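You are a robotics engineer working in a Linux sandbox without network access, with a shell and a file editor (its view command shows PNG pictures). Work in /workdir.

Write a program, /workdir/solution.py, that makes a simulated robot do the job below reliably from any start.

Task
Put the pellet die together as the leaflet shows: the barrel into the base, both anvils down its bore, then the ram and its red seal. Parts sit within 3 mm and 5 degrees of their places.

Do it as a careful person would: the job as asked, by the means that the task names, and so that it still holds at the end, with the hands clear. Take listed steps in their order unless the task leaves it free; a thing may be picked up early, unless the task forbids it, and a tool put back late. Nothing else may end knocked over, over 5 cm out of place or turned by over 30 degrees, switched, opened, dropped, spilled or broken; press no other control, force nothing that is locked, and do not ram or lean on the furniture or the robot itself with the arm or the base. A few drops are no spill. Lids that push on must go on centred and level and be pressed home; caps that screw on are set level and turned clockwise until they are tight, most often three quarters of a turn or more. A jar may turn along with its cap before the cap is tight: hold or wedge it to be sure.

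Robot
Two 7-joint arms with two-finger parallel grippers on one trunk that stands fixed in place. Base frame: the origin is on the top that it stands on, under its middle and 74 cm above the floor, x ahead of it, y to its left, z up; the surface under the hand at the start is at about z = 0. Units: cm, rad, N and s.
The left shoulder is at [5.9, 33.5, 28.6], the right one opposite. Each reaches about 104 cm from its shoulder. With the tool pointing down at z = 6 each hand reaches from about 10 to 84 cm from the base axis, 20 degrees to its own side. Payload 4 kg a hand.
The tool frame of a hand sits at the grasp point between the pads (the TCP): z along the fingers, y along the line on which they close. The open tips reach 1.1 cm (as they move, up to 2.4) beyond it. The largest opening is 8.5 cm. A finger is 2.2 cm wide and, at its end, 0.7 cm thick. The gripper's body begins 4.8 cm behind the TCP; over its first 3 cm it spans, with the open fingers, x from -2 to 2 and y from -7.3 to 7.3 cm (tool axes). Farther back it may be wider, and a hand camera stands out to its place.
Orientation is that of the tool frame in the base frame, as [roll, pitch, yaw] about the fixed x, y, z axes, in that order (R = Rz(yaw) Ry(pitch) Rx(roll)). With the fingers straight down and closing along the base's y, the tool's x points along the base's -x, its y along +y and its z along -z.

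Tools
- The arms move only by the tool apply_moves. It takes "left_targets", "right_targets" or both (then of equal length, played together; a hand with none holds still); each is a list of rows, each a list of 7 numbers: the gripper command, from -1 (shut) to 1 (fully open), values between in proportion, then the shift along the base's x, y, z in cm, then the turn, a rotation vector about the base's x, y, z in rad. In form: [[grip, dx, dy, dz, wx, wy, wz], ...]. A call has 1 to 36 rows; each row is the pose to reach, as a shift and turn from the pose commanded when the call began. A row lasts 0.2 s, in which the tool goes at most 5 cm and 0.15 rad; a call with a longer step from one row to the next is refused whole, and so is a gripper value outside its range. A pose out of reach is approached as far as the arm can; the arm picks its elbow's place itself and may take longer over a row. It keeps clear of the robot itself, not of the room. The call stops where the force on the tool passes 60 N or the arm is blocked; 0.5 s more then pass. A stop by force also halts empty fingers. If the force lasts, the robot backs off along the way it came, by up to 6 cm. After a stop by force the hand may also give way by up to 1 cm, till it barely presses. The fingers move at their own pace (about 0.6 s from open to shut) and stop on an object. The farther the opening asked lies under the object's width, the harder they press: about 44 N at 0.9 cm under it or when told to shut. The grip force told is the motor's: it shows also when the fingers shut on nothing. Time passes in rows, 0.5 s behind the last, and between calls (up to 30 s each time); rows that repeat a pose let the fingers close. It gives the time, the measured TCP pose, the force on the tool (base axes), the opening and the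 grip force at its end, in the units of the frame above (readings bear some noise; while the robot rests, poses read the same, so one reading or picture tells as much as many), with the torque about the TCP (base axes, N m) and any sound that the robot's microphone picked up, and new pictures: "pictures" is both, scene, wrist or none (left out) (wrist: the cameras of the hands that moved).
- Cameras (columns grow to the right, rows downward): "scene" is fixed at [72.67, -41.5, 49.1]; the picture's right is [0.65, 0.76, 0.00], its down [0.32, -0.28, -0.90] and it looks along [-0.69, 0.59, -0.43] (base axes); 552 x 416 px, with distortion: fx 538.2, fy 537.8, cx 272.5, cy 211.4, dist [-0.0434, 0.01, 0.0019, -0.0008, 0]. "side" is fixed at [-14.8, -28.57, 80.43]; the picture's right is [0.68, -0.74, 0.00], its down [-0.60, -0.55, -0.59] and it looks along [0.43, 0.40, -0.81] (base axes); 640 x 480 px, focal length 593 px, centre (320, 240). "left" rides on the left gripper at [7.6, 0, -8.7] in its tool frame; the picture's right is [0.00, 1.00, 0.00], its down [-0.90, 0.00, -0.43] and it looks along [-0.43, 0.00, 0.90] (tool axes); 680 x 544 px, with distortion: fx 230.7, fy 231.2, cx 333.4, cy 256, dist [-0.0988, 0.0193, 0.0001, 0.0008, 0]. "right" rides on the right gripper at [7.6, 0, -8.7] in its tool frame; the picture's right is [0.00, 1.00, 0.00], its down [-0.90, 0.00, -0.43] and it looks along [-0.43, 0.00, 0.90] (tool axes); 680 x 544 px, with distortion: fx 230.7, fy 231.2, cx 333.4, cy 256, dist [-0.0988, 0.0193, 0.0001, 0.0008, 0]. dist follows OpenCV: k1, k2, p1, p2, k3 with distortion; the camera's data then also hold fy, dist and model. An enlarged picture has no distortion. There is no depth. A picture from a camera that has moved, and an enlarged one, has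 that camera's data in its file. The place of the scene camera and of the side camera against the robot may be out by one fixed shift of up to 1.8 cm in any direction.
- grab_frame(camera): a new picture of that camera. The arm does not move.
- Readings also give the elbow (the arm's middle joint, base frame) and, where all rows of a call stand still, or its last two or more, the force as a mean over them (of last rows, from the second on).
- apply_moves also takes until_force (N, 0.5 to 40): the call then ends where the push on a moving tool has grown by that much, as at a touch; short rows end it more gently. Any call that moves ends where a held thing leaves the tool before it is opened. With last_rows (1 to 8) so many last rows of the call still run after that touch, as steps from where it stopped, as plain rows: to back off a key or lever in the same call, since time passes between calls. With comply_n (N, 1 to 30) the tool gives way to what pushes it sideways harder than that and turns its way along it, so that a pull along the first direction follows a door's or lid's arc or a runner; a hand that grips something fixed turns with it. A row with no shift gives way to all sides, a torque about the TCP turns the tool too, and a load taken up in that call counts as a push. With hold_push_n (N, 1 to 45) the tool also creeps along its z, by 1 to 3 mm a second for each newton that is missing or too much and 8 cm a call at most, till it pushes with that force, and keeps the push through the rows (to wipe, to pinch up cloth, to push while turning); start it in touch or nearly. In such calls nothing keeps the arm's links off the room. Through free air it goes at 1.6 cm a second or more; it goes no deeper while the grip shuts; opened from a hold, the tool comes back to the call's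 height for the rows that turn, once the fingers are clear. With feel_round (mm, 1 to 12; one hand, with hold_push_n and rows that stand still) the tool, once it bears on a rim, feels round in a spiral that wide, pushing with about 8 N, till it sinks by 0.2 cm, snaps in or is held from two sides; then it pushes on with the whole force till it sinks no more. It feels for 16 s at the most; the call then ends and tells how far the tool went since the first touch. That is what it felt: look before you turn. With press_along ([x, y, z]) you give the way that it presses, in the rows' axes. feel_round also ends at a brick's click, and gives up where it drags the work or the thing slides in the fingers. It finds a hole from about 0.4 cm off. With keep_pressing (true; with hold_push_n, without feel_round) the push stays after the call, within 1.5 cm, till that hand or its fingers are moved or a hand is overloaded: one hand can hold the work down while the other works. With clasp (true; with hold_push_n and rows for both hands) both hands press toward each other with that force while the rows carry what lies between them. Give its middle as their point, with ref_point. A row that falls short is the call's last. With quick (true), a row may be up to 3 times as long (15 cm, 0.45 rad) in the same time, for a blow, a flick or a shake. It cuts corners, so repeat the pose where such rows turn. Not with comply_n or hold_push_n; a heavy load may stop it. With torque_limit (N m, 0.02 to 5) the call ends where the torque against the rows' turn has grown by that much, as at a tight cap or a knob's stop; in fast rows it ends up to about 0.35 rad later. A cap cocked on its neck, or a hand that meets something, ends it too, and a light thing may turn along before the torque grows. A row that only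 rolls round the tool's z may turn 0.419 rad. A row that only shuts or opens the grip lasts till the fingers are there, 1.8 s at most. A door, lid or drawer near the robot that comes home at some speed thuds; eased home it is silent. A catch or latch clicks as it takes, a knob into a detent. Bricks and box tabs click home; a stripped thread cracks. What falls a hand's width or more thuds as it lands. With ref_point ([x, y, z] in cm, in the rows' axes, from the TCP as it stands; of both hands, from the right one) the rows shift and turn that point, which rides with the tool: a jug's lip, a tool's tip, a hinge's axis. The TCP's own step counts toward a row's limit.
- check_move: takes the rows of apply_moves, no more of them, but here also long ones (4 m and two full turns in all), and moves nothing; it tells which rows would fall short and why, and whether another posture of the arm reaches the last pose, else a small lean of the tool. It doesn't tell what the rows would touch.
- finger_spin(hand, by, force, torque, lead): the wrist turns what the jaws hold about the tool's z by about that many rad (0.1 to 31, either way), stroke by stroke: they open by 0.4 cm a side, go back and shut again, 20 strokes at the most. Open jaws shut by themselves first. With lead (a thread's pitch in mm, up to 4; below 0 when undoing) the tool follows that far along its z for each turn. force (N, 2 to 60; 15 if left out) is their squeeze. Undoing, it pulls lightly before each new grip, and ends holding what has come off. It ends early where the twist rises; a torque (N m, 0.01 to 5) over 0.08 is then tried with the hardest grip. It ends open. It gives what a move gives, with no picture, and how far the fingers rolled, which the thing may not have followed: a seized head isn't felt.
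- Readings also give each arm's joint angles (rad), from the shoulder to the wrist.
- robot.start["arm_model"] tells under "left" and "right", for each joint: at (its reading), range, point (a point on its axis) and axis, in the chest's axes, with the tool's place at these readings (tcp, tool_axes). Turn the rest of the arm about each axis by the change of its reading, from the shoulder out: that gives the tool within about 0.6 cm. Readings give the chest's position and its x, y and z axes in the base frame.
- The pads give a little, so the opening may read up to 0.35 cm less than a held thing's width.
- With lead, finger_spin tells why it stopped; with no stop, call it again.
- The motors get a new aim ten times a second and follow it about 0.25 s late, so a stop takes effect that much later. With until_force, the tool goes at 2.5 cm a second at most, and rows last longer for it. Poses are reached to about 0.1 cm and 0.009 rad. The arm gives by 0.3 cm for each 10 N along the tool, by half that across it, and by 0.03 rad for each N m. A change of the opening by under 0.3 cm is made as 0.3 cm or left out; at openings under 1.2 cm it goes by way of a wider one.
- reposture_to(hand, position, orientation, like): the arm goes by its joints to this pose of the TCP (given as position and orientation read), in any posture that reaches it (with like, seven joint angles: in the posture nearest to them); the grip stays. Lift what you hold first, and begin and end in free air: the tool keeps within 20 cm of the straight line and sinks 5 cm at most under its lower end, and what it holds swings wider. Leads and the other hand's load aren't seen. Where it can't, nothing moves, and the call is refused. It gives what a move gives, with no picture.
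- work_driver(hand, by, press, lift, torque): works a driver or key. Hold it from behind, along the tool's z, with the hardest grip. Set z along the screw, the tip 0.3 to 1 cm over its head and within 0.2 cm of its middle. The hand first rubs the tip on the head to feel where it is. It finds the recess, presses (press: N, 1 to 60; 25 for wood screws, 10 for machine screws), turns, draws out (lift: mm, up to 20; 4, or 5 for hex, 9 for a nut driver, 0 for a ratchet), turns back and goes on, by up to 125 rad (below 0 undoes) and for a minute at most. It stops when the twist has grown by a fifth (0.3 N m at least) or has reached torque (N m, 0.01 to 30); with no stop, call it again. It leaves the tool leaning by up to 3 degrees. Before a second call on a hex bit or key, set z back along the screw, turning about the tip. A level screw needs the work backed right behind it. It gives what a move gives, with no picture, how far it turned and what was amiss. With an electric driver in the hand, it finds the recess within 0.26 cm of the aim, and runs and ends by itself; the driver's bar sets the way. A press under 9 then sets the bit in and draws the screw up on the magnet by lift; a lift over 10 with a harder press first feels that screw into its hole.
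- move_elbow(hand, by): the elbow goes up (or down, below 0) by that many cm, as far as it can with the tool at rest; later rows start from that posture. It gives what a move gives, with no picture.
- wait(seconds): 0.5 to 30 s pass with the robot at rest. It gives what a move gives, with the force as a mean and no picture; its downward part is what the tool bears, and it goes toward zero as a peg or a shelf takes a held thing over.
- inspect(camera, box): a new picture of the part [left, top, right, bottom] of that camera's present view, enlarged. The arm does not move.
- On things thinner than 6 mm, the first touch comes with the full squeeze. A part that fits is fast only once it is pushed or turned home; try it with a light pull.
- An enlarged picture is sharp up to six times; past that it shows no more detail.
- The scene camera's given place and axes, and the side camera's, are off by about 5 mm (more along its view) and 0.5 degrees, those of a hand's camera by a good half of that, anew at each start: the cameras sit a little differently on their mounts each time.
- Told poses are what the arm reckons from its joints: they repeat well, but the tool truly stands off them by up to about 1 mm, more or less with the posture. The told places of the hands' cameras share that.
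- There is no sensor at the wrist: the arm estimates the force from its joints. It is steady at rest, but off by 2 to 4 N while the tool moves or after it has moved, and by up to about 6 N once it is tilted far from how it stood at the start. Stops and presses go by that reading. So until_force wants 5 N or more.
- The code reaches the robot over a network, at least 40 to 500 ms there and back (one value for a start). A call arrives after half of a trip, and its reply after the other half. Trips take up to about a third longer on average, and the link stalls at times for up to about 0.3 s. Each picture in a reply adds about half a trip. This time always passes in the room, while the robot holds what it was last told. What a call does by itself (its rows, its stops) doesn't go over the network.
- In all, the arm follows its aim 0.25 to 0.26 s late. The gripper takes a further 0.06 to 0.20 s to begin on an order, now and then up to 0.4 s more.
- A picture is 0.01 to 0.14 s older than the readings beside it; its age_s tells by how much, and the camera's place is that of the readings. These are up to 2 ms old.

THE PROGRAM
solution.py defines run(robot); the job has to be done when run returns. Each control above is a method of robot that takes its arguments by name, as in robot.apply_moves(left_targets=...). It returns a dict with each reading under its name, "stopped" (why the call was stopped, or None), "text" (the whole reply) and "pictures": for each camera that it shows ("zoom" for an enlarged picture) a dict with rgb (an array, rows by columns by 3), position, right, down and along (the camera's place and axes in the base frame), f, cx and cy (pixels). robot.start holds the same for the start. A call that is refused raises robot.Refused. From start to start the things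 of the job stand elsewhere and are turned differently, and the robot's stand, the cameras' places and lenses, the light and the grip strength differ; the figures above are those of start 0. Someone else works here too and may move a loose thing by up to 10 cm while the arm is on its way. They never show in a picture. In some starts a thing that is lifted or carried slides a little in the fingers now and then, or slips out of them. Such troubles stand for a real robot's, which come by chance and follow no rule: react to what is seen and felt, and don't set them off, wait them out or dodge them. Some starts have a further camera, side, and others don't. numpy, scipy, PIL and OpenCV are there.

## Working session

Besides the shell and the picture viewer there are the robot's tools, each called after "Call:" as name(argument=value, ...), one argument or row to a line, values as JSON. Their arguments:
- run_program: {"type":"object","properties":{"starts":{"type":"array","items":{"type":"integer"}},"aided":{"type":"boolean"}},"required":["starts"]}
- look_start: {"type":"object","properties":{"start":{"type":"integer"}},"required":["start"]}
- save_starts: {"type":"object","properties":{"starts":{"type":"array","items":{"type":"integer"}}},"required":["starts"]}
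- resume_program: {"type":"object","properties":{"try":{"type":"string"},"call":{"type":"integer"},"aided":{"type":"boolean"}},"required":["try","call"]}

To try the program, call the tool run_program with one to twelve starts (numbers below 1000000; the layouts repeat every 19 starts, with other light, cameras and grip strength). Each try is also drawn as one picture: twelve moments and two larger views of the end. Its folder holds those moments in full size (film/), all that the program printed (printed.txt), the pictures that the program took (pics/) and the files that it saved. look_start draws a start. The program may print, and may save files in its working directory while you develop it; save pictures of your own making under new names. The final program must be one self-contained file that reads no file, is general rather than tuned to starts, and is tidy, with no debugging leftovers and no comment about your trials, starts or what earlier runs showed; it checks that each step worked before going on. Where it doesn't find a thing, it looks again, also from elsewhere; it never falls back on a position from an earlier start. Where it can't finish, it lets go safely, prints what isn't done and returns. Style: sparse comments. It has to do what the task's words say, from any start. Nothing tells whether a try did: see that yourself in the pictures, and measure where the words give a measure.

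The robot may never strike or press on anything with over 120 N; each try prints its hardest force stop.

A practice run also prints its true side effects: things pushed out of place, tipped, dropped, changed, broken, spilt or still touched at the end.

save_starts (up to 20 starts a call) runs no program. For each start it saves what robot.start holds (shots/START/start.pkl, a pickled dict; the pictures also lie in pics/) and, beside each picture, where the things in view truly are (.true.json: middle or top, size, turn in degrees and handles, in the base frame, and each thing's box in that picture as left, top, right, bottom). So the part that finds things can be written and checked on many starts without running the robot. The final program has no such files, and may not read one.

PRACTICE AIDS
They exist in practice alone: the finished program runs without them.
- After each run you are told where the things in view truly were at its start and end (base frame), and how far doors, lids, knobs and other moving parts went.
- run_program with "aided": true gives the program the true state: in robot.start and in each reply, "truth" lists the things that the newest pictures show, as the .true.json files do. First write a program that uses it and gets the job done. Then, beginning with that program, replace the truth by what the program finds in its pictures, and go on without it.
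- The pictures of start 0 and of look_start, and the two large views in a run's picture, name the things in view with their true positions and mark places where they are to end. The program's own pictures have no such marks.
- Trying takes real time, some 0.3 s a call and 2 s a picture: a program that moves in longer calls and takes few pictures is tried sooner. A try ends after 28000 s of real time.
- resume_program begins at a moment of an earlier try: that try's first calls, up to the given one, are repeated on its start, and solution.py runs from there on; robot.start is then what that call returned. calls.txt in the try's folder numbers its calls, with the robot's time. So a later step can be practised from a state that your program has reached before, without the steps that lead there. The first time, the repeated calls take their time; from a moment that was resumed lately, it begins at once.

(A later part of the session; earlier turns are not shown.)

View /workdir/v/a.jpg

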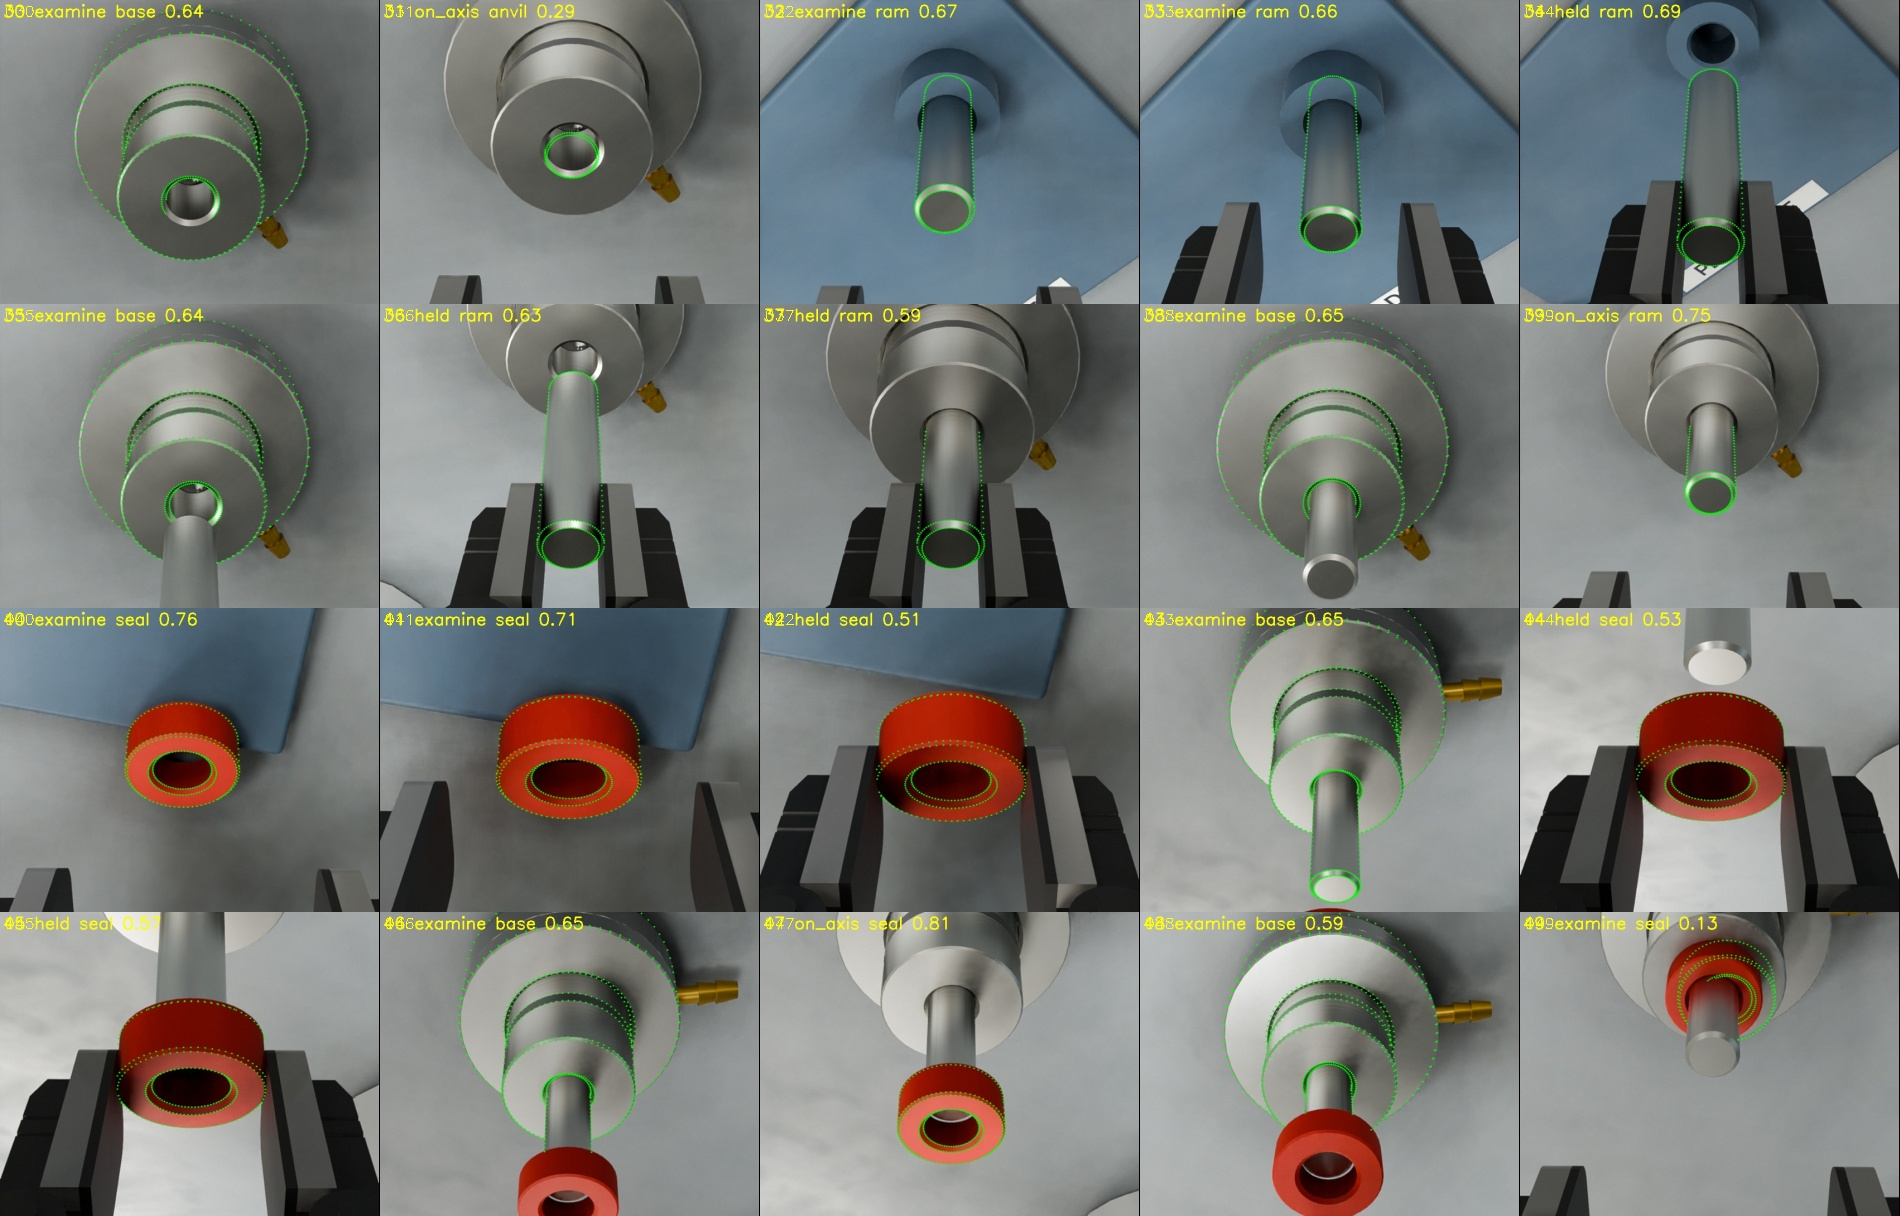

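```bash
cd /workdir && wc -l p*.py tail_dev.py && cat build.sh
```

```text
  469 p1_vision.py
   61 p2_scene.py
  283 p3_arms.py
  238 p4_job.py
  514 p5_work.py
   80 tail_dev.py
 1645 total
#!/bin/bash
# build.sh dev|final
cd /workdir
if [ "$1" = final ]; then cat p[1-9]_*.py | grep -v '#DBG' > solution.py
else cat p[1-9]_*.py tail_dev.py > solution.py; fi
cat p[1-9]_*.py tail_dev.py > sol.py
python3 -c "import ast;ast.parse(open('solution.py').read())" && wc -l solution.py
```

```bash
cd /workdir && cat p5_work.py
```

```text
# ---------------------------------------------------------------- the job

@dataclass
class Hold:
    """How deep the finger tips go below a part's top, and the openings before and in the grip."""
    depth: float
    open: float
    shut: float


# The seal is only just pinched: squeezed oval, it would cock on the ram.
HOLDS = {BARREL: Hold(2.0, 5.6, 0), ANVIL: Hold(0.5, 3.0, 0), RAM: Hold(1.6, 3.0, 0), SEAL: Hold(0.7, 4.2, 2.44)}
MOUTHS = {BARREL: 2.4, ANVIL: 5.6, RAM: 5.6, SEAL: 9.4}
ROLLS = np.arange(24) * np.pi / 12
GRIP_LEANS = (0, 0.15, -0.15, 0.3, -0.3, 0.45, -0.45, 0.6)
SAFE_HEIGHT = 37.0


class Unfinished(Exception):
    """The job can't be taken further."""


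@dataclass
class Site:
    """Where a part is set: the place of its middle, and the height of the face that it enters."""
    middle: np.ndarray
    mouth: float
    entry: float

    def release(self, part, held):
        """Where the part's middle is when it is home or the finger tips meet the face; None if too high."""
        tips = apply(np.linalg.inv(held), finger_solids(2 * part.radius)[0].corners)[:, 2].min()
        height = max(self.middle[2], self.mouth - tips + 0.04)
        return None if self.mouth - (height - part.height / 2) < self.entry else np.array([*self.middle[:2], height])


def held_pose(part, lean, depth, width, corner=1):
    """The part's pose in a tool that leans about its closing line, with a pad's corner on the axis."""
    turn = DOWN @ pose(turn=lean * Y)
    nose = (-corner * np.sign(lean) * (PAD_HALF - PAD_CORNER), 0, tip_reach(width) - PAD_CORNER)
    return np.linalg.inv(shifted(turn, (part.height / 2 - depth + PAD_CORNER) * UP - apply(turn, nose)))


def righted(tool, held, middle):
    """The tool pose nearest to `tool` that holds the part upright at `middle`."""
    now = tool @ held
    return pose(middle) @ np.linalg.inv(along(now[:3, 3], now[:3, 2])) @ tool


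class Job(Bench):
    """The moves: looking, picking, seating and pressing."""

    # ---- getting about

    def effort(self, hand, tools, width, solids):
        """The cost of working in these poses; infinite if out of reach or too tight."""
        cost = max(hand.strain(tool) for tool in tools) + 1.5 * tilt(tools[0]) ** 2
        if cost == np.inf:
            return cost
        room = np.min([clearances(apply(tool, hand_cloud(width)), solids, 1.6) for tool in tools], 0)
        return cost + 0.5 * np.sum(1.6 / room - 1) if room.min() > 0.08 else np.inf

    def way(self, hand, goal):
        lowest = 12.0 if flat_gap(hand.aim, goal) > 8 else 0.0
        return hand.route(hand.aim, goal, hand.cloud(), self.obstacles(hand), lowest)

    def park(self, hand):
        if gap(hand.aim, hand.rest) > 3:
            legs = self.way(hand, hand.rest)
            hand.follow(legs or [[backed(hand.aim, 6)], hand.crossing(backed(hand.aim, 6), hand.rest, True)])

    def first_open(self, options):
        """The cheapest of the (cost, hand, poses, ...) options whose poses the arm can go through."""
        refused = []
        for option in sorted((o for o in options if o[0] < np.inf), key=lambda o: o[0]):
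            _, hand, poses, *_ = option
            if any(h is hand and swing_between(p, poses[0]) < 0.3 and abs(tilt(p) - tilt(poses[0])) < 0.1
                   for h, p in refused):
                continue
            self.park(self.other(hand))
            legs = self.way(hand, poses[0])
            onward = [m for a, b in zip(poses, poses[1:]) for m in hand.crossing(a, b, gap(a, b) > 10)[::-2][::-1]]
            if legs and hand.reaches(*legs, onward or poses):
                return option, legs
            if not legs: print("  no route")  #DBG
            refused.append((hand, poses[0]))
            if len(refused) >= 25:
                break
        return None, None

    def visit(self, spot, distance, across=None):
        """Bring a hand's camera over the spot, its picture's width along `across` if given."""
        options = []
        for hand in [h for h in self.hands if h.load] or self.hands:
            solids = self.obstacles(hand)[:]
            for yaw, lean in grid(ROLLS[::2], (0, 0.25, -0.25, 0.5, -0.5)):
                tool = tool_pose((0, 0, 0), yaw, lean * Y)
                eye = spot - distance * tool[:3, 2]
                tool[:3, 3] = eye - apply(tool, hand.mount[:3, 3])
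                if self.leaflet is None:
                    tool = backed(tool, max(0, SAFE_HEIGHT - 3 - tool[2, 3]) / -tool[2, 2])
                cost = self.effort(hand, [tool], FULL_WIDTH, solids) + 4 * lean ** 2 + gap(hand.aim, tool) / 40
                cost += 4 * hidden_by(self.standing(self.pieces), eye, spot + 9 * circle(8) + 3 * UP).mean()
                cost += 0.1 * swing_between(hand.aim, tool) + (0 if across is None else 2 * (tool[:3, 0] @ across) ** 2)
                options.append((cost, hand, [tool]))
        option, legs = self.first_open(options)
        if option is None:
            return None
        option[1].follow(legs)
        return option[1]

    # ---- finding

    def survey(self):
        for name, picture in self.robot.start["pictures"].items():
            self.read_furniture(View(picture), (), 2 * (name in ("left", "right")))
        for hand in self.hands:
            hand.move(shifted(hand.aim, max(0, SAFE_HEIGHT - hand.aim[2, 3]) * UP))
            hand.calibrate()
            hand.unwind()
            self.glance(hand)
        for spot in grid((22, 50), (0, 30, -30), (0,)):
            if self.holder is None and (hand := self.visit(np.array(spot, float), 45)):
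                self.glance(hand)
        if self.holder is None:
            raise Unfinished("the parts holder wasn't found")
        if hand := self.visit(self.holder[:3, 3], 38, self.holder[:3, 0]):
            self.scan(hand, [self.base, *self.pieces], self.holder[:3, 3], 17)
        for side in (1, -1):
            if self.leaflet_rank < 4.6 and (hand := self.visit(apply(self.holder, (-10, 10 * side, 0)), 42, self.holder[:3, 1])):
                self.glance(hand)
        self.find([self.base])
        self.find(self.pieces, tries=3, needed=False)

    def find(self, things, tries=14, needed=True):
        """Look from one place after another, ever farther out, for those that aren't known."""
        missing = [t for t in things if t.at is None]
        if not missing:
            return
        last = missing[0].last
        centre = self.holder[:3, 3] if last is None else last * [1, 1, 0]
        axes = self.holder[:3, :3]
        near, far = -circle(5) * 11, -circle(8) * 26
        offsets = [*far, *near] if missing[0] is self.base and last is None else [0 * X, *near, *far]
        for i, offset in enumerate(offsets[:tries]):
            spot = centre + axes @ offset
            if i == len(near) + 1:
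                missing[0].decoys.clear()
            if hand := self.visit(spot, 32, heading(1.3 * i + bearing(axes[:, 1]))):
                self.scan(hand, missing, spot, 15, fallen=last is not None or i > 0)
            if all(t.at is not None for t in missing):
                return
        if needed:
            raise Unfinished(f"the {missing[0].part.name} wasn't found")

    def track_die(self, hand):
        if not self.examine(hand, self.base):
            self.base.lose()
            self.scan(hand, [self.base], self.base.last, 12)
            raise Setback("the die isn't where it was")

    # ---- picking

    def die_site(self, thing):
        mouth = MOUTHS[thing.part]
        if thing.part is SEAL:
            return Site(self.die_pose(mouth + 0.3)[:3, 3], mouth, 0.1)
        floor = mouth - 0.2 if thing.part is ANVIL else thing.seat
        return Site(self.die_pose(floor)[:3, 3], self.die_pose(mouth)[2, 3], 0.28)

    def spare_site(self, thing):
        """A free place to set a part down: the socket for the ram, else the table between the arms."""
        if thing.part is RAM:
            return Site(apply(self.holder, HOLDER.socket + (HOLDER.top + RAM.height / 2) * UP), HOLDER.socket_top, 0.5)
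        solids = self.standing([thing]) + list(HOLDER.solids(self.holder))
        ends = self.base.at[:3, 3], self.holder[:3, 3]
        spots = [t * ends[0] + (1 - t) * ends[1] + d for t in (0.35, 0.5, 0.65) for d in [0 * X, *4 * circle(6), *8 * circle(8)]]

        def cost(spot):
            room = clearances(spot * [1, 1, 0] + np.outer((0.5, 10), UP), solids, 7).min()
            return sum(min(h.strain(tool_pose(spot, bearing(spot - h.shoulder))), 2) for h in self.hands) - room

        return Site(min(spots, key=cost) * [1, 1, 0] + thing.part.height / 2 * UP, 0.0, -0.5)

    def placings(self, hand, part, held, site, solids):
        """(cost, tool pose) for each way of bringing the held part to the site."""
        middle = site.release(part, held)
        tools = [] if middle is None else [pose(middle, roll * UP) @ np.linalg.inv(held) for roll in ROLLS]
        return [(self.effort(hand, [shifted(t, 0.6 * UP), shifted(t, self.hover(part, site, middle) * UP), backed(t, 6)],
                             HOLDS[part].open, solids), t) for t in tools]

    @staticmethod
    def hover(part, site, middle):
        return site.mouth + part.height / 2 + 1.6 - middle[2]

    def grips(self, thing):
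        """The part's pose, and its poses in the tool, that are worth trying."""
        part, hold = thing.part, HOLDS[thing.part]
        if tilt(thing.at) < 1.2:
            return [(thing.at, lean, held_pose(part, lean, hold.depth, 2 * part.radius)) for lean in GRIP_LEANS]
        depth, corner = (hold.depth, 1) if part.radius > 1 else (hold.depth - 0.25, -1)
        return [(thing.at @ end, lean, held_pose(part, lean, depth, 2 * part.radius, corner))
                for end in (np.eye(4), DOWN) for lean in (0.7, 0.85, -0.7)]

    def lifted(self, thing, tool):
        return shifted(tool, (4.0 if thing.part is RAM else 3.0) * UP)

    def plan_pick(self, thing, site):
        options = []
        for hand in self.hands:
            solids = [s for s in self.obstacles(hand, thing) if s.high[2] < 45 or s in POST]
            for at, lean, held in self.grips(thing):
                rolls = ROLLS if tilt(at) < 1.2 else bearing(at[2, :2]) + np.array([0, np.pi])
                picks = []
                for roll in rolls:
                    tool = at @ pose(turn=roll * UP) @ np.linalg.inv(held)
                    poses = [backed(tool, 5), tool, self.lifted(thing, tool)]
                    cost = self.effort(hand, poses, HOLDS[thing.part].open, solids)
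                    if cost < np.inf:
                        top = apply(at, thing.part.radius * circle(8) + thing.part.height / 2 * UP)
                        picks.append((cost + 4 * hidden_by(solids, apply(tool, hand.mount[:3, 3]), top).mean(), poses))
                places = [p for p in self.placings(hand, thing.part, held, site, solids) if p[0] < np.inf] if picks else []
                extra = 5 * lean ** 2 + 0.3 * (lean != 0) + 0.5 * (gap(hand.aim, hand.rest) < 3)
                for cost, poses in picks if places else []:
                    total, place = min(((c + 0.1 * abs(hand.twist(p) - hand.twist(poses[1])), p) for c, p in places),
                                       key=lambda p: p[0])
                    total += cost + extra + 0.1 * abs(hand.twist(poses[0]) - hand.twist(hand.aim))
                    options.append((total, hand, poses + [shifted(place, 3 * UP), place], held))
        return self.first_open(options)

    def pick(self, thing):
        """Take the part up in a grip that suits the die, or else one that lets it be set down better."""
        part, hold = thing.part, HOLDS[thing.part]
        option, legs = self.plan_pick(thing, self.die_site(thing))
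        if option is None:
            option, legs = self.plan_pick(thing, self.spare_site(thing))
        if option is None:
            thing.lose()
            raise Setback("no grip reaches it")
        cost, hand, (above, grasp, *_), held = option
        print(f"  pick {part.name} with {hand.side} cost {cost:.1f} tilt {tilt(grasp):.2f} lean {tilt(held):.2f} twist {hand.twist(grasp):.1f} at {thing.at[:3, 3].round(1)}")  #DBG
        hand.grip(hold.open)
        hand.follow(legs)
        if hand.mount_score < 0.7:
            hand.calibrate()
            hand.grip(hold.open)
        self.review(hand, thing)
        for short in (1.0, 0.0):
            before = thing.at
            if not self.examine(hand, thing):
                thing.decoys.append(before[:3, 3])
                thing.lose()
                raise Setback("it isn't where it was")
            axis = thing.at[:3, 2] * np.sign(thing.at[:3, 2] @ before[:3, 2])
            change = pose(thing.at[:3, 3], np.cross(before[:3, 2], axis)) @ pose(-before[:3, 3])
            grasp = change @ grasp
            tight = self.effort(hand, [grasp], hold.open, self.obstacles(hand, thing)) == np.inf
            if tight or gap(before, thing.at) > 1.5 or axis @ before[:3, 2] < np.cos(0.25):
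                raise Setback("it lies otherwise than was thought")
            if short:
                hand.move(backed(grasp, 4), backed(grasp, short), step=1.0, until_force=12)
        hand.move(grasp, step=0.3, until_force=12)
        hand.grip(hold.shut)
        if abs(hand["opening"] - 2 * part.radius) > 0.4:
            hand.grip(hold.open)
            hand.move(backed(hand.aim, 5))
            raise Setback("the fingers missed it")
        hand.load, hand.held = thing, held
        hand.move(self.lifted(thing, hand.aim), step=0.8)
        self.check_load(hand)
        return hand

    def sight_load(self, hand):
        """Measure how the part sits in the fingers; tells whether it was seen."""
        part = hand.load.part
        view = hand.zoom((hand.aim @ hand.held)[:3, 3], part.extent + 0.5)
        expected, axes = hand.aim @ hand.held, hand.aim[:3, :3]
        options = dict(screens=hand.fingers() + self.standing(), prior=expected, axes=axes)
        window = 0.12 * view.scale(expected[:3, 3])
        at, score = best_fit(view, part, nudged(expected, 0.1, axes.T[::2]), [0.1, 0.03, 0.1, 0.004, 0.03, 0.004], window, **options)
        if score < 0.45 or gap(at, expected) > 0.15:
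            guesses = [hand.aim @ pose((dx, 0, dz + 2), turn * Y) @ pose((0, 0, -2)) @ hand.held for dx, dz, turn in
                       grid(np.arange(-0.6, 0.7, 0.15), np.arange(-0.6, 1.6, 0.15), np.arange(-0.6, 0.7, 0.15))]
            small = view.shrunk(14 / view.scale(expected[:3, 3]))
            guesses = sorted(guesses, key=lambda g: -agreement(small, part, g, options["screens"][:6]))[:12]
            slid = best_fit(view, part, [at] + guesses, [1, 0.03, 1, 0.004, 0.5, 0.004], window, **options)
            at, score = max((at, score), slid, key=lambda r: r[1])
        DEV.note(hand, view, hand.load, at, score, "held", part, options["screens"], np.linalg.inv(hand.held) @ np.linalg.inv(hand.aim) @ at)  #DBG
        if score > 0.28:
            hand.held = np.linalg.inv(hand.aim) @ at
        return score > 0.28

    def check_load(self, hand):
        thing = hand.load
        pinched = hand["opening"] > 2 * thing.part.radius - 0.5
        if not (pinched and (self.sight_load(hand) or thing.part is not SEAL)):
            thing.lose((hand.aim @ hand.held)[:3, 3])
            hand.load = None
            hand.grip(HOLDS[thing.part].open)
            raise Setback("it slipped from the fingers")

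    # ---- seating

    def carry(self, hand, site):
        """Bring the held part over the site; tells whether this grip allows that."""
        part, options = hand.load.part, []
        for cost, tool in self.placings(hand, part, hand.held, site, self.obstacles(hand)):
            above = shifted(tool, self.hover(part, site, (tool @ hand.held)[:3, 3]) * UP)
            options.append((cost + 0.15 * abs(hand.twist(tool) - hand.twist(hand.aim)), hand, [above, tool]))
        option, legs = self.first_open(options)
        if option:
            hand.follow(legs)
        return option is not None

    def lower(self, hand, site, feel):
        """Lower the held part into the site; returns how far it stays above its place."""
        part = hand.load.part
        middle = site.release(part, hand.held)
        if middle is None:
            raise Setback("it has shifted in the fingers")
        goal = righted(hand.aim, hand.held, middle)
        entry = site.mouth + part.height / 2 - middle[2]
        hand.move(shifted(goal, (max(entry, 0) + 0.45) * UP), step=0.5, until_force=12)
        press = 0.4 if part in (BARREL, RAM) and site.mouth else 0.0

        def shortfall():
            self.check_load(hand)
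            return (hand.aim @ hand.held)[2, 3] - middle[2]

        hand.play([shifted(goal, -press * UP)], 0.12, until_force=8)
        print("  lower:", hand.reading["stopped"], hand["contact_force"])  #DBG
        short = shortfall()
        if feel and short > max(0.2, entry - 0.25):
            hand.play([hand.aim] * 2, 1, hold_push_n=8, feel_round=4, press_along=[0, 0, -1])
            print("  feel:", hand.reading["text"][:400])  #DBG
            short = shortfall()
        if press and 0.2 < short < entry - 0.25:
            hand.play([shifted(hand.aim, -(short + 1.0) * UP)], 0.12, until_force=30)
            short = shortfall()
        print(f"  short {short:.2f} of entry {entry:.2f}")  #DBG
        return short

    def release(self, hand):
        thing = hand.load
        thing.at, hand.load = hand.aim @ hand.held, None
        hand.grip(HOLDS[thing.part].open)
        hand.move(backed(hand.aim, 6), step=1.0)

    def set_aside(self, hand):
        thing = hand.load
        site = self.spare_site(thing)
        if not self.carry(hand, site):
            raise Unfinished(f"the {thing.part.name} can't be set down")
        self.review(hand, None)
        self.check_load(hand)
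        site = self.spare_site(thing) if thing.part is RAM else site
        if self.lower(hand, site, True) > 0.5:
            hand.move(shifted(hand.aim, 2 * UP), step=0.5)
            raise Setback("it can't be set down there")
        self.release(hand)

    def insert(self, hand):
        thing = hand.load
        if not self.carry(hand, self.die_site(thing)):
            self.set_aside(hand)
            raise Setback("it needs another grip")
        for attempt in range(4):
            self.track_die(hand)
            self.check_load(hand)
            site = self.die_site(thing)
            above = righted(hand.aim, hand.held, np.array([*site.middle[:2], site.mouth + thing.part.height / 2 + 1.2]))
            if flat_gap(above, hand.aim) < 0.6 and swing_between(above, hand.aim) < 0.08:
                short = self.lower(hand, site, attempt > 0 and thing.part is not SEAL)
                if thing.part is RAM and short < -0.25 and self.bore_is_deeper(hand):
                    hand.move(shifted(hand.aim, 5 * UP), step=0.5)
                    self.pieces[2].seated = False
                    self.pieces[2].lose(self.base.at[:3, 3])
                    raise Setback("an anvil is missing from the bore")
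                if short < (0.3 if thing.part is SEAL else 0.2):
                    return self.release(hand)
            hand.move(above, step=0.5)
        self.set_aside(hand)
        raise Setback("it doesn't go in")

    def bore_is_deeper(self, hand):
        hand.play([shifted(hand.aim, -0.8 * UP)], 0.12, until_force=8)
        self.check_load(hand)
        return (hand.aim @ hand.held)[2, 3] < self.die_pose(hand.load.seat - 0.6)[2, 3]

    def on_axis(self, hand, thing, heights):
        """The part's pose on the die's axis near one of the heights, or None."""
        part = thing.part
        view = hand.zoom(self.die_pose(np.mean(heights))[:3, 3], part.extent + 0.5 + np.ptp(heights) / 3)
        screens = self.screens(hand, thing)
        at, score = best_fit(view, part, [self.die_pose(z) for z in heights], [0.06, 0.06, 0.3, 0.03, 0.03, 0.03],
                             0.12 * view.scale(self.die_pose(heights[0])[:3, 3]), screens=screens)
        DEV.note(hand, view, thing, at, score, "on_axis", part, screens)  #DBG
        return at if score > (0.5 if part is ANVIL else SEEN) and flat_gap(at, self.base.at) < 0.35 else None

    def press(self, thing):
        """Push a part that stands proud home with the finger tips."""
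        part, width = thing.part, 1.7 if thing.part.bore else 0.0
        floor = MOUTHS[ANVIL] - 0.45 if part is ANVIL else thing.seat
        travel = thing.at[2, 3] - self.die_pose(floor)[2, 3]
        options = []
        for hand, lean, roll in grid(self.hands, GRIP_LEANS, ROLLS):
            held = held_pose(part, lean, 0, width)
            tool = self.die_pose(floor) @ pose(turn=roll * UP) @ np.linalg.inv(held)
            poses = [shifted(tool, (travel + 1.8) * UP), tool]
            cost = self.effort(hand, poses, width, self.obstacles(hand, thing, self.base))
            options.append((cost + 4 * abs(lean) + gap(hand.aim, tool) / 30 + 0.2 * swing_between(hand.aim, tool), hand, poses, held))
        option, legs = self.first_open(options)
        if option is None:
            raise Setback("no hand reaches to press it")
        _, hand, _, held = option
        hand.grip(width)
        hand.follow(legs)
        self.track_die(hand)
        goal = righted(hand.aim, held, self.die_pose(floor)[:3, 3])
        hand.move(shifted(goal, (travel + 0.4) * UP), step=0.4, until_force=12)
        stop = hand.play([shifted(goal, -0.3 * UP)], 0.12)
        for _ in range(4):
            short = hand.measured()[2, 3] - goal[2, 3]
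            print(f"  press short {short:.2f}", hand["contact_force"], stop)  #DBG
            if stop or hand["contact_force"][2] > 48:
                break
            stop = hand.play([shifted(hand.aim, -np.clip(short + 0.3, 0.3, 0.6) * UP)], 0.12)
            if short < 0.15:
                break
        hand.move(shifted(hand.aim, (travel + 4.5) * UP), step=0.8)
        return hand

    def confirm(self, hand, thing):
        """See that the part is home, pressing it there if it stands proud."""
        part = thing.part
        proud = MOUTHS[part] + part.height / 2
        heights = np.linspace(MOUTHS[ANVIL] - 0.2, proud, 4) if part is ANVIL else np.arange(thing.seat, proud + 0.1, 0.25)
        for _ in range(3):
            self.track_die(hand)
            at = self.on_axis(hand, thing, heights)
            if part is ANVIL and (at is None or at[2, 3] < MOUTHS[ANVIL] - 0.3):
                thing.seated = True
                return
            if at is None:
                break
            if abs(at[2, 3] - self.die_pose(thing.seat)[2, 3]) < 0.2 and tilt(at) < 0.07:
                thing.seated = True
                return
            thing.at = at
            hand = self.press(thing)
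        thing.lose(self.base.at[:3, 3])
        raise Setback("it isn't home")

    # ---- the whole job

    def step(self, thing):
        for hand in self.hands:
            if hand.load:
                self.check_load(hand)
        self.find([self.base])
        hand = next((h for h in self.hands if h.load), None)
        if hand and hand.load is not thing:
            return self.set_aside(hand)
        if hand is None:
            over_bore = thing.part is ANVIL and thing.last is not None and flat_gap(pose(thing.last), self.base.at) < 1
            self.find([thing], *((2, False) if over_bore and not self.bore_probed else ()))
            if thing.at is None:
                thing.seated = True
                return
            hand = self.pick(thing)
        self.bore_probed |= thing.part is RAM
        self.insert(hand)
        self.confirm(hand, thing)
        print(f"The {thing.part.name} is in place.")

    bore_probed = False

    def assemble(self):
        self.survey()
        for _ in range(14):
            thing = next((t for t in self.pieces if not t.seated), None)
            if thing is None:
                return
            try:
                self.step(thing)
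            except (Setback, self.robot.Refused) as trouble:
                print(f"Trying the {thing.part.name} again: {trouble}.")
        raise Unfinished("too many attempts failed")

    def stand_clear(self):
        for hand in self.hands:
            try:
                if hand.load:
                    self.set_aside(hand)
            except (Setback, Unfinished, self.robot.Refused):
                if hand.load:
                    hand.play([shifted(hand.aim, -hand.aim[2, 3] * UP)], 0.5, until_force=8)
                    self.release(hand)
            self.park(hand)


def run(robot):
    job = Job(robot)
    try:
        job.assemble()
    except (Setback, Unfinished, robot.Refused) as trouble:
        left = ", ".join(t.part.name for t in job.pieces if not t.seated)
        print(f"Stopped, as {trouble}. Not in place: {left}.")
    try:
        job.stand_clear()
    except (Setback, robot.Refused) as trouble:
        print(f"The hands aren't parked: {trouble}.")
```

```bash
cd /workdir && cat p4_job.py
```

```text
# ---------------------------------------------------------------- the bench

SEEN = 0.33
LEANS = {BASE: (), BARREL: (0.28,), ANVIL: (), RAM: (), SEAL: (0.4, 0.62)}


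@dataclass(eq=False)
class Thing:
    """A part on the bench; `seat` is the height of its middle in the finished die."""
    part: Part
    seat: float
    at: np.ndarray = None
    last: np.ndarray = None
    seated: bool = False
    decoys: list = field(default_factory=list)

    def lose(self, near=None):
        self.last = near if near is not None else self.last if self.at is None else self.at[:3, 3]
        self.at = None


def resting_poses(part, fallen):
    if fallen:
        return [pose((part.radius + 0.4) * UP, np.pi / 2 * hinge) for hinge in circle(32)[:16]]
    upright = pose((0, 0, part.height / 2 + {BASE: 0, RAM: HOLDER.top}.get(part, 0.4)))
    return [upright] + [pose(part.middle_height(lean) * UP, lean * hinge) for lean, hinge in grid(LEANS[part], circle(12))]


class Bench:
    """What is known of the things on the table, and the ways of finding it out."""

    def __init__(self, robot):
        self.robot = robot
        self.hands = [Hand(robot, side) for side in ("left", "right")]
        self.base = Thing(BASE, 1.2, seated=True)
        self.pieces = [Thing(BARREL, 3.6), Thing(ANVIL, 2.1), Thing(ANVIL, 3.1), Thing(RAM, 6.5), Thing(SEAL, 6.1)]
        self.holder = self.leaflet = None
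        self.holder_rank = self.leaflet_rank = 0.0

    # ---- model

    def other(self, hand):
        return self.hands[hand is self.hands[0]]

    def loose(self):
        return [t for t in self.pieces if not t.seated and t not in [h.load for h in self.hands]]

    def layers(self, extra=()):
        return [(t.part, t.seat - self.base.seat) for t in [self.base, *self.pieces]
                if (t.seated or t in extra) and t.part is not ANVIL]

    def die_pose(self, height):
        return pose((*self.base.at[:2, 3], self.base.at[2, 3] - self.base.seat + height))

    def standing(self, but=()):
        """The solids of the parts, the robot's own fixed parts and the leaflet."""
        solids = [t.part.solid.placed(t.at) for t in self.loose() if t.at is not None and t not in but]
        if self.base.at is not None and self.base not in but:
            solids += [part.solid.placed(shifted(self.base.at, z * UP)) for part, z in self.layers()]
        if self.leaflet is not None:
            solids.append(LEAFLET.placed(self.leaflet))
        return solids + POST + [s for hand in self.hands for s in hand.column()]

    def screens(self, hand, *but):
        holder = list(HOLDER.solids(self.holder)) if self.holder is not None and HOLDER not in but else []
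        return self.standing(but) + holder + hand.screens()

    def obstacles(self, hand, *but):
        solids = [TABLE] + self.standing(but) + self.other(hand).links()
        if self.holder is not None:
            solids += HOLDER.solids(self.holder)
        if self.base.at is not None and self.base not in but:
            solids.append(rod(self.die_pose(0)[:3, 3], self.die_pose(1.8)[:3, 3], 5.7))
        return solids

    def floors(self, point):
        """The heights on which a part at `point` may rest."""
        if self.base.at is not None and np.linalg.norm((point - self.base.at[:3, 3])[:2]) < BASE.radius + 1:
            return [0.0, BASE.height, BASE.height - 0.8, self.pieces[0].seat + BARREL.height / 2]
        if self.holder is None:
            return [0.0, HOLDER.top]
        return ([0.0] * (not HOLDER.covers(self.holder, point, -0.8))
                + [HOLDER.top] * HOLDER.covers(self.holder, point, 0.8))

    # ---- measuring

    def shape(self, thing):
        """The base is measured together with all that is seated in it."""
        return Stack(self.layers()) if thing is self.base else thing.part

    def settle(self, view, part, guess, screens):
        """Fit a loose part near `guess`, resting on what lies under it."""
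        window = max(3, 0.2 * view.scale(guess[:3, 3]))
        rough, _ = best_fit(view, part, nudged(guess, 0.15), [0.6, 0.6, 0.3] + [0.08] * 3, window, screens=screens)
        axis = rough[:3, 2] * (np.sign(rough[2, 2]) or 1)
        stances = [(UP, 0.002, 0.06)] * int(tilt(rough) < 0.25) + [(axis, 0.05, 0.0)] * int(tilt(rough) > 0.08)
        options = []
        for axis, play, bonus in stances:
            lean = np.arccos(min(axis[2], 1))
            for floor in set(self.floors(rough[:3, 3]) + [0.0] * int(0 < lean < 1.3)):
                middle = view.on_plane(view.project(rough[:3, 3]), floor + part.middle_height(lean))[0]
                at, score = fit(view, part, along(middle, axis), [0.5, 0.5, 0.05, play, play, play], 4, screens)
                options.append((score + bonus * (score > SEEN), score, at))
        _, score, at = max(options, key=lambda o: o[0])
        if part is SEAL:
            u, v = np.clip(view.project(apply(at, circle(12))), 0, view.size - 1).astype(int).T
            score *= view.red[v, u].mean() > 0.4
        return at, score

    def gauge(self, hand, thing, view, guess):
        """The thing's pose near `guess`, and how well it matches."""
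        screens = self.screens(hand, thing)
        if thing is not self.base:
            return self.settle(view, thing.part, guess, screens)
        return best_fit(view, self.shape(thing), nudged(pose((*guess[:2, 3], thing.seat)), 0.15),
                        [1, 1, 0.08, 0.002, 0.002, 0.002], max(3, 0.3 * view.scale(guess[:3, 3])), screens=screens)

    def examine(self, hand, thing, guess=None):
        """Measure the thing in an enlarged picture; tells whether it is there."""
        guess = thing.at if guess is None else guess
        middle = guess[:3, 3] + (thing is self.base) * 0.6 * self.layers()[-1][1] * UP
        view = hand.zoom(middle, thing.part.extent + 0.8)
        fits = [self.gauge(hand, thing, view, guess)]
        if fits[0][1] < 0.45:
            def near(points):
                return np.linalg.norm(points - guess[:3, 3], axis=1) < 2

            rest = shifted(guess, -guess[:3, 3] * [1, 1, 0])
            fits += [self.gauge(hand, thing, view, g) for g in search(view, self.shape(thing), [rest], near, thing.part, 3)]
        at, score = max(fits, key=lambda f: f[1])
        DEV.note(hand, view, thing, at, score, "examine", self.shape(thing), self.screens(hand, thing))  #DBG
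        if score > SEEN and self.vacant(thing, at):
            thing.at = at
            return True
        return False

    def vacant(self, thing, at):
        """Whether no other known thing takes up that place."""
        others = self.standing([thing] + self.pieces * (thing is self.base))
        return clearances(at[None, :3, 3], others, 1).min() > 0.8 * min(thing.part.radius, 1)

    def glance(self, hand):
        """Take a wide picture and bring the holder and the leaflet up to date."""
        view = hand.look()
        self.read_furniture(view, self.screens(hand, HOLDER), 2)
        return view

    def read_furniture(self, view, screens, trust):
        at, score = find_leaflet(view)
        if score > 3.3 - 0.3 * trust and score + trust > self.leaflet_rank:
            self.leaflet, self.leaflet_rank = at, score + trust
        at, score = find_holder(view, screens)
        if self.holder is not None and share_in_view(view, HOLDER, self.holder, screens) > 0.45:
            at, score = max((at, score), fit_holder(view, self.holder, screens), key=lambda r: r[1])
        if score > SEEN and (trust or score > self.holder_rank):
            self.holder, self.holder_rank = at, score + trust
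        DEV.furniture(self, score)  #DBG

    # ---- searching

    def tiles(self, hand, centre, reach):
        """Enlarged pictures that cover the table round `centre`, the nearest first."""
        wide, shown = hand.expected_view(), hand.screens()
        half = np.clip(wide.size[1] / 2 * wide.scale(centre) / 21, wide.size[1] / 12, wide.size[1] / 3)
        pitch = 1.7 * half * wide.size / wide.size[1]
        points = centre + np.array(grid(*[np.arange(-reach, reach + 1, 2.0)] * 2, (0,)))
        points = points[(np.linalg.norm(points - centre, axis=1) <= reach) & ~hidden_by(shown, wide.eye, points)]
        pixels = wide.project(points[np.argsort(np.linalg.norm(points - centre, axis=1))])
        pixels = pixels[wide.inside(pixels)]
        for _ in range(8):
            if len(pixels) < 4:
                return
            near = pixels[np.all(np.abs(pixels - pixels[0]) < pitch, 1)]
            covers = [np.all(np.abs(pixels - p) <= pitch / 2, 1) for p in near]
            best = max(range(len(near)), key=lambda i: covers[i].sum() * covers[i][0])
            yield hand.enlarge(near[best], half)
            pixels = pixels[~covers[best]]

    def comb(self, hand, view, thing, centre, reach, fallen):
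        """Search one picture for the thing."""
        part, screens = thing.part, self.screens(hand, thing, HOLDER, *self.pieces * (thing is self.base))
        if self.holder is not None and part is not RAM:
            screens.append(HOLDER.solids(self.holder)[1])

        def wanted(points):
            ok = (np.linalg.norm((points - centre)[:, :2], axis=1) < reach) & ~hidden_by(screens, view.eye, points + 0.3 * UP)
            doubts = sum((np.linalg.norm(points - decoy, axis=1) < 1.2 for decoy in thing.decoys), 0)
            if fallen:
                return ok & (doubts < 1) & ~(HOLDER.on_label(self.holder, points) & (part is ANVIL))
            return ok & (doubts < 2)

        if part is SEAL and not view.red.any():
            return False
        guesses = search(view, self.shape(thing), resting_poses(part, fallen), wanted, part, 6)
        fits = [self.gauge(hand, thing, view, guess) for guess in guesses]
        tried = []
        for at, score in sorted(fits, key=lambda f: -f[1]):
            if score > 0.25 and len(tried) < 2 and self.vacant(thing, at) and all(gap(at, t) > 1 for t in tried):
                print(f"    comb {part.name} {at[:3, 3].round(1)} {score:.2f} fallen {fallen}")  #DBG
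                if self.examine(hand, thing, at):
                    return True
                tried.append(at)
        return False

    def scan(self, hand, things, centre, reach, fallen=False):
        """Search from where the hand is for the things whose places aren't known: standing, then lying."""
        views = itertools.tee(itertools.chain([self.glance(hand)], self.tiles(hand, centre, reach)))
        socket = pose(apply(self.holder, HOLDER.socket + (HOLDER.top + RAM.height / 2) * UP))
        for thing in things:
            if thing.part is RAM and thing.at is None and flat_gap(socket, pose(centre)) < reach:
                self.examine(hand, thing, socket)
        for lying in (False, True)[:1 + fallen]:
            for view in views[lying]:
                for thing in things:
                    is_base = thing is self.base
                    if thing.at is None and thing.part.radius * view.scale(centre) > 9 and not (lying and is_base):
                        self.comb(hand, view, thing, centre, reach + 20 * is_base, lying)
                if all(t.at is not None for t in things):
                    return

    def review(self, hand, target):
        """Check that what lies round the target is still where it was, and find what isn't."""
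        wide = self.glance(hand)
        for thing in [self.base, *self.loose()]:
            if thing.at is None or thing is target:
                continue
            shown = share_in_view(wide, self.shape(thing), thing.at, self.screens(hand, thing))
            if flat_gap(thing.at, hand.aim) > 20 or shown < 0.7:
                continue
            if self.gauge(hand, thing, wide, thing.at)[1] < 0.25 and not self.examine(hand, thing):
                print(f"  review: {thing.part.name} not at its place")  #DBG
                before = thing.at
                thing.lose()
                self.scan(hand, [thing], thing.last, 11)
                if thing.at is None:
                    thing.at = before
```

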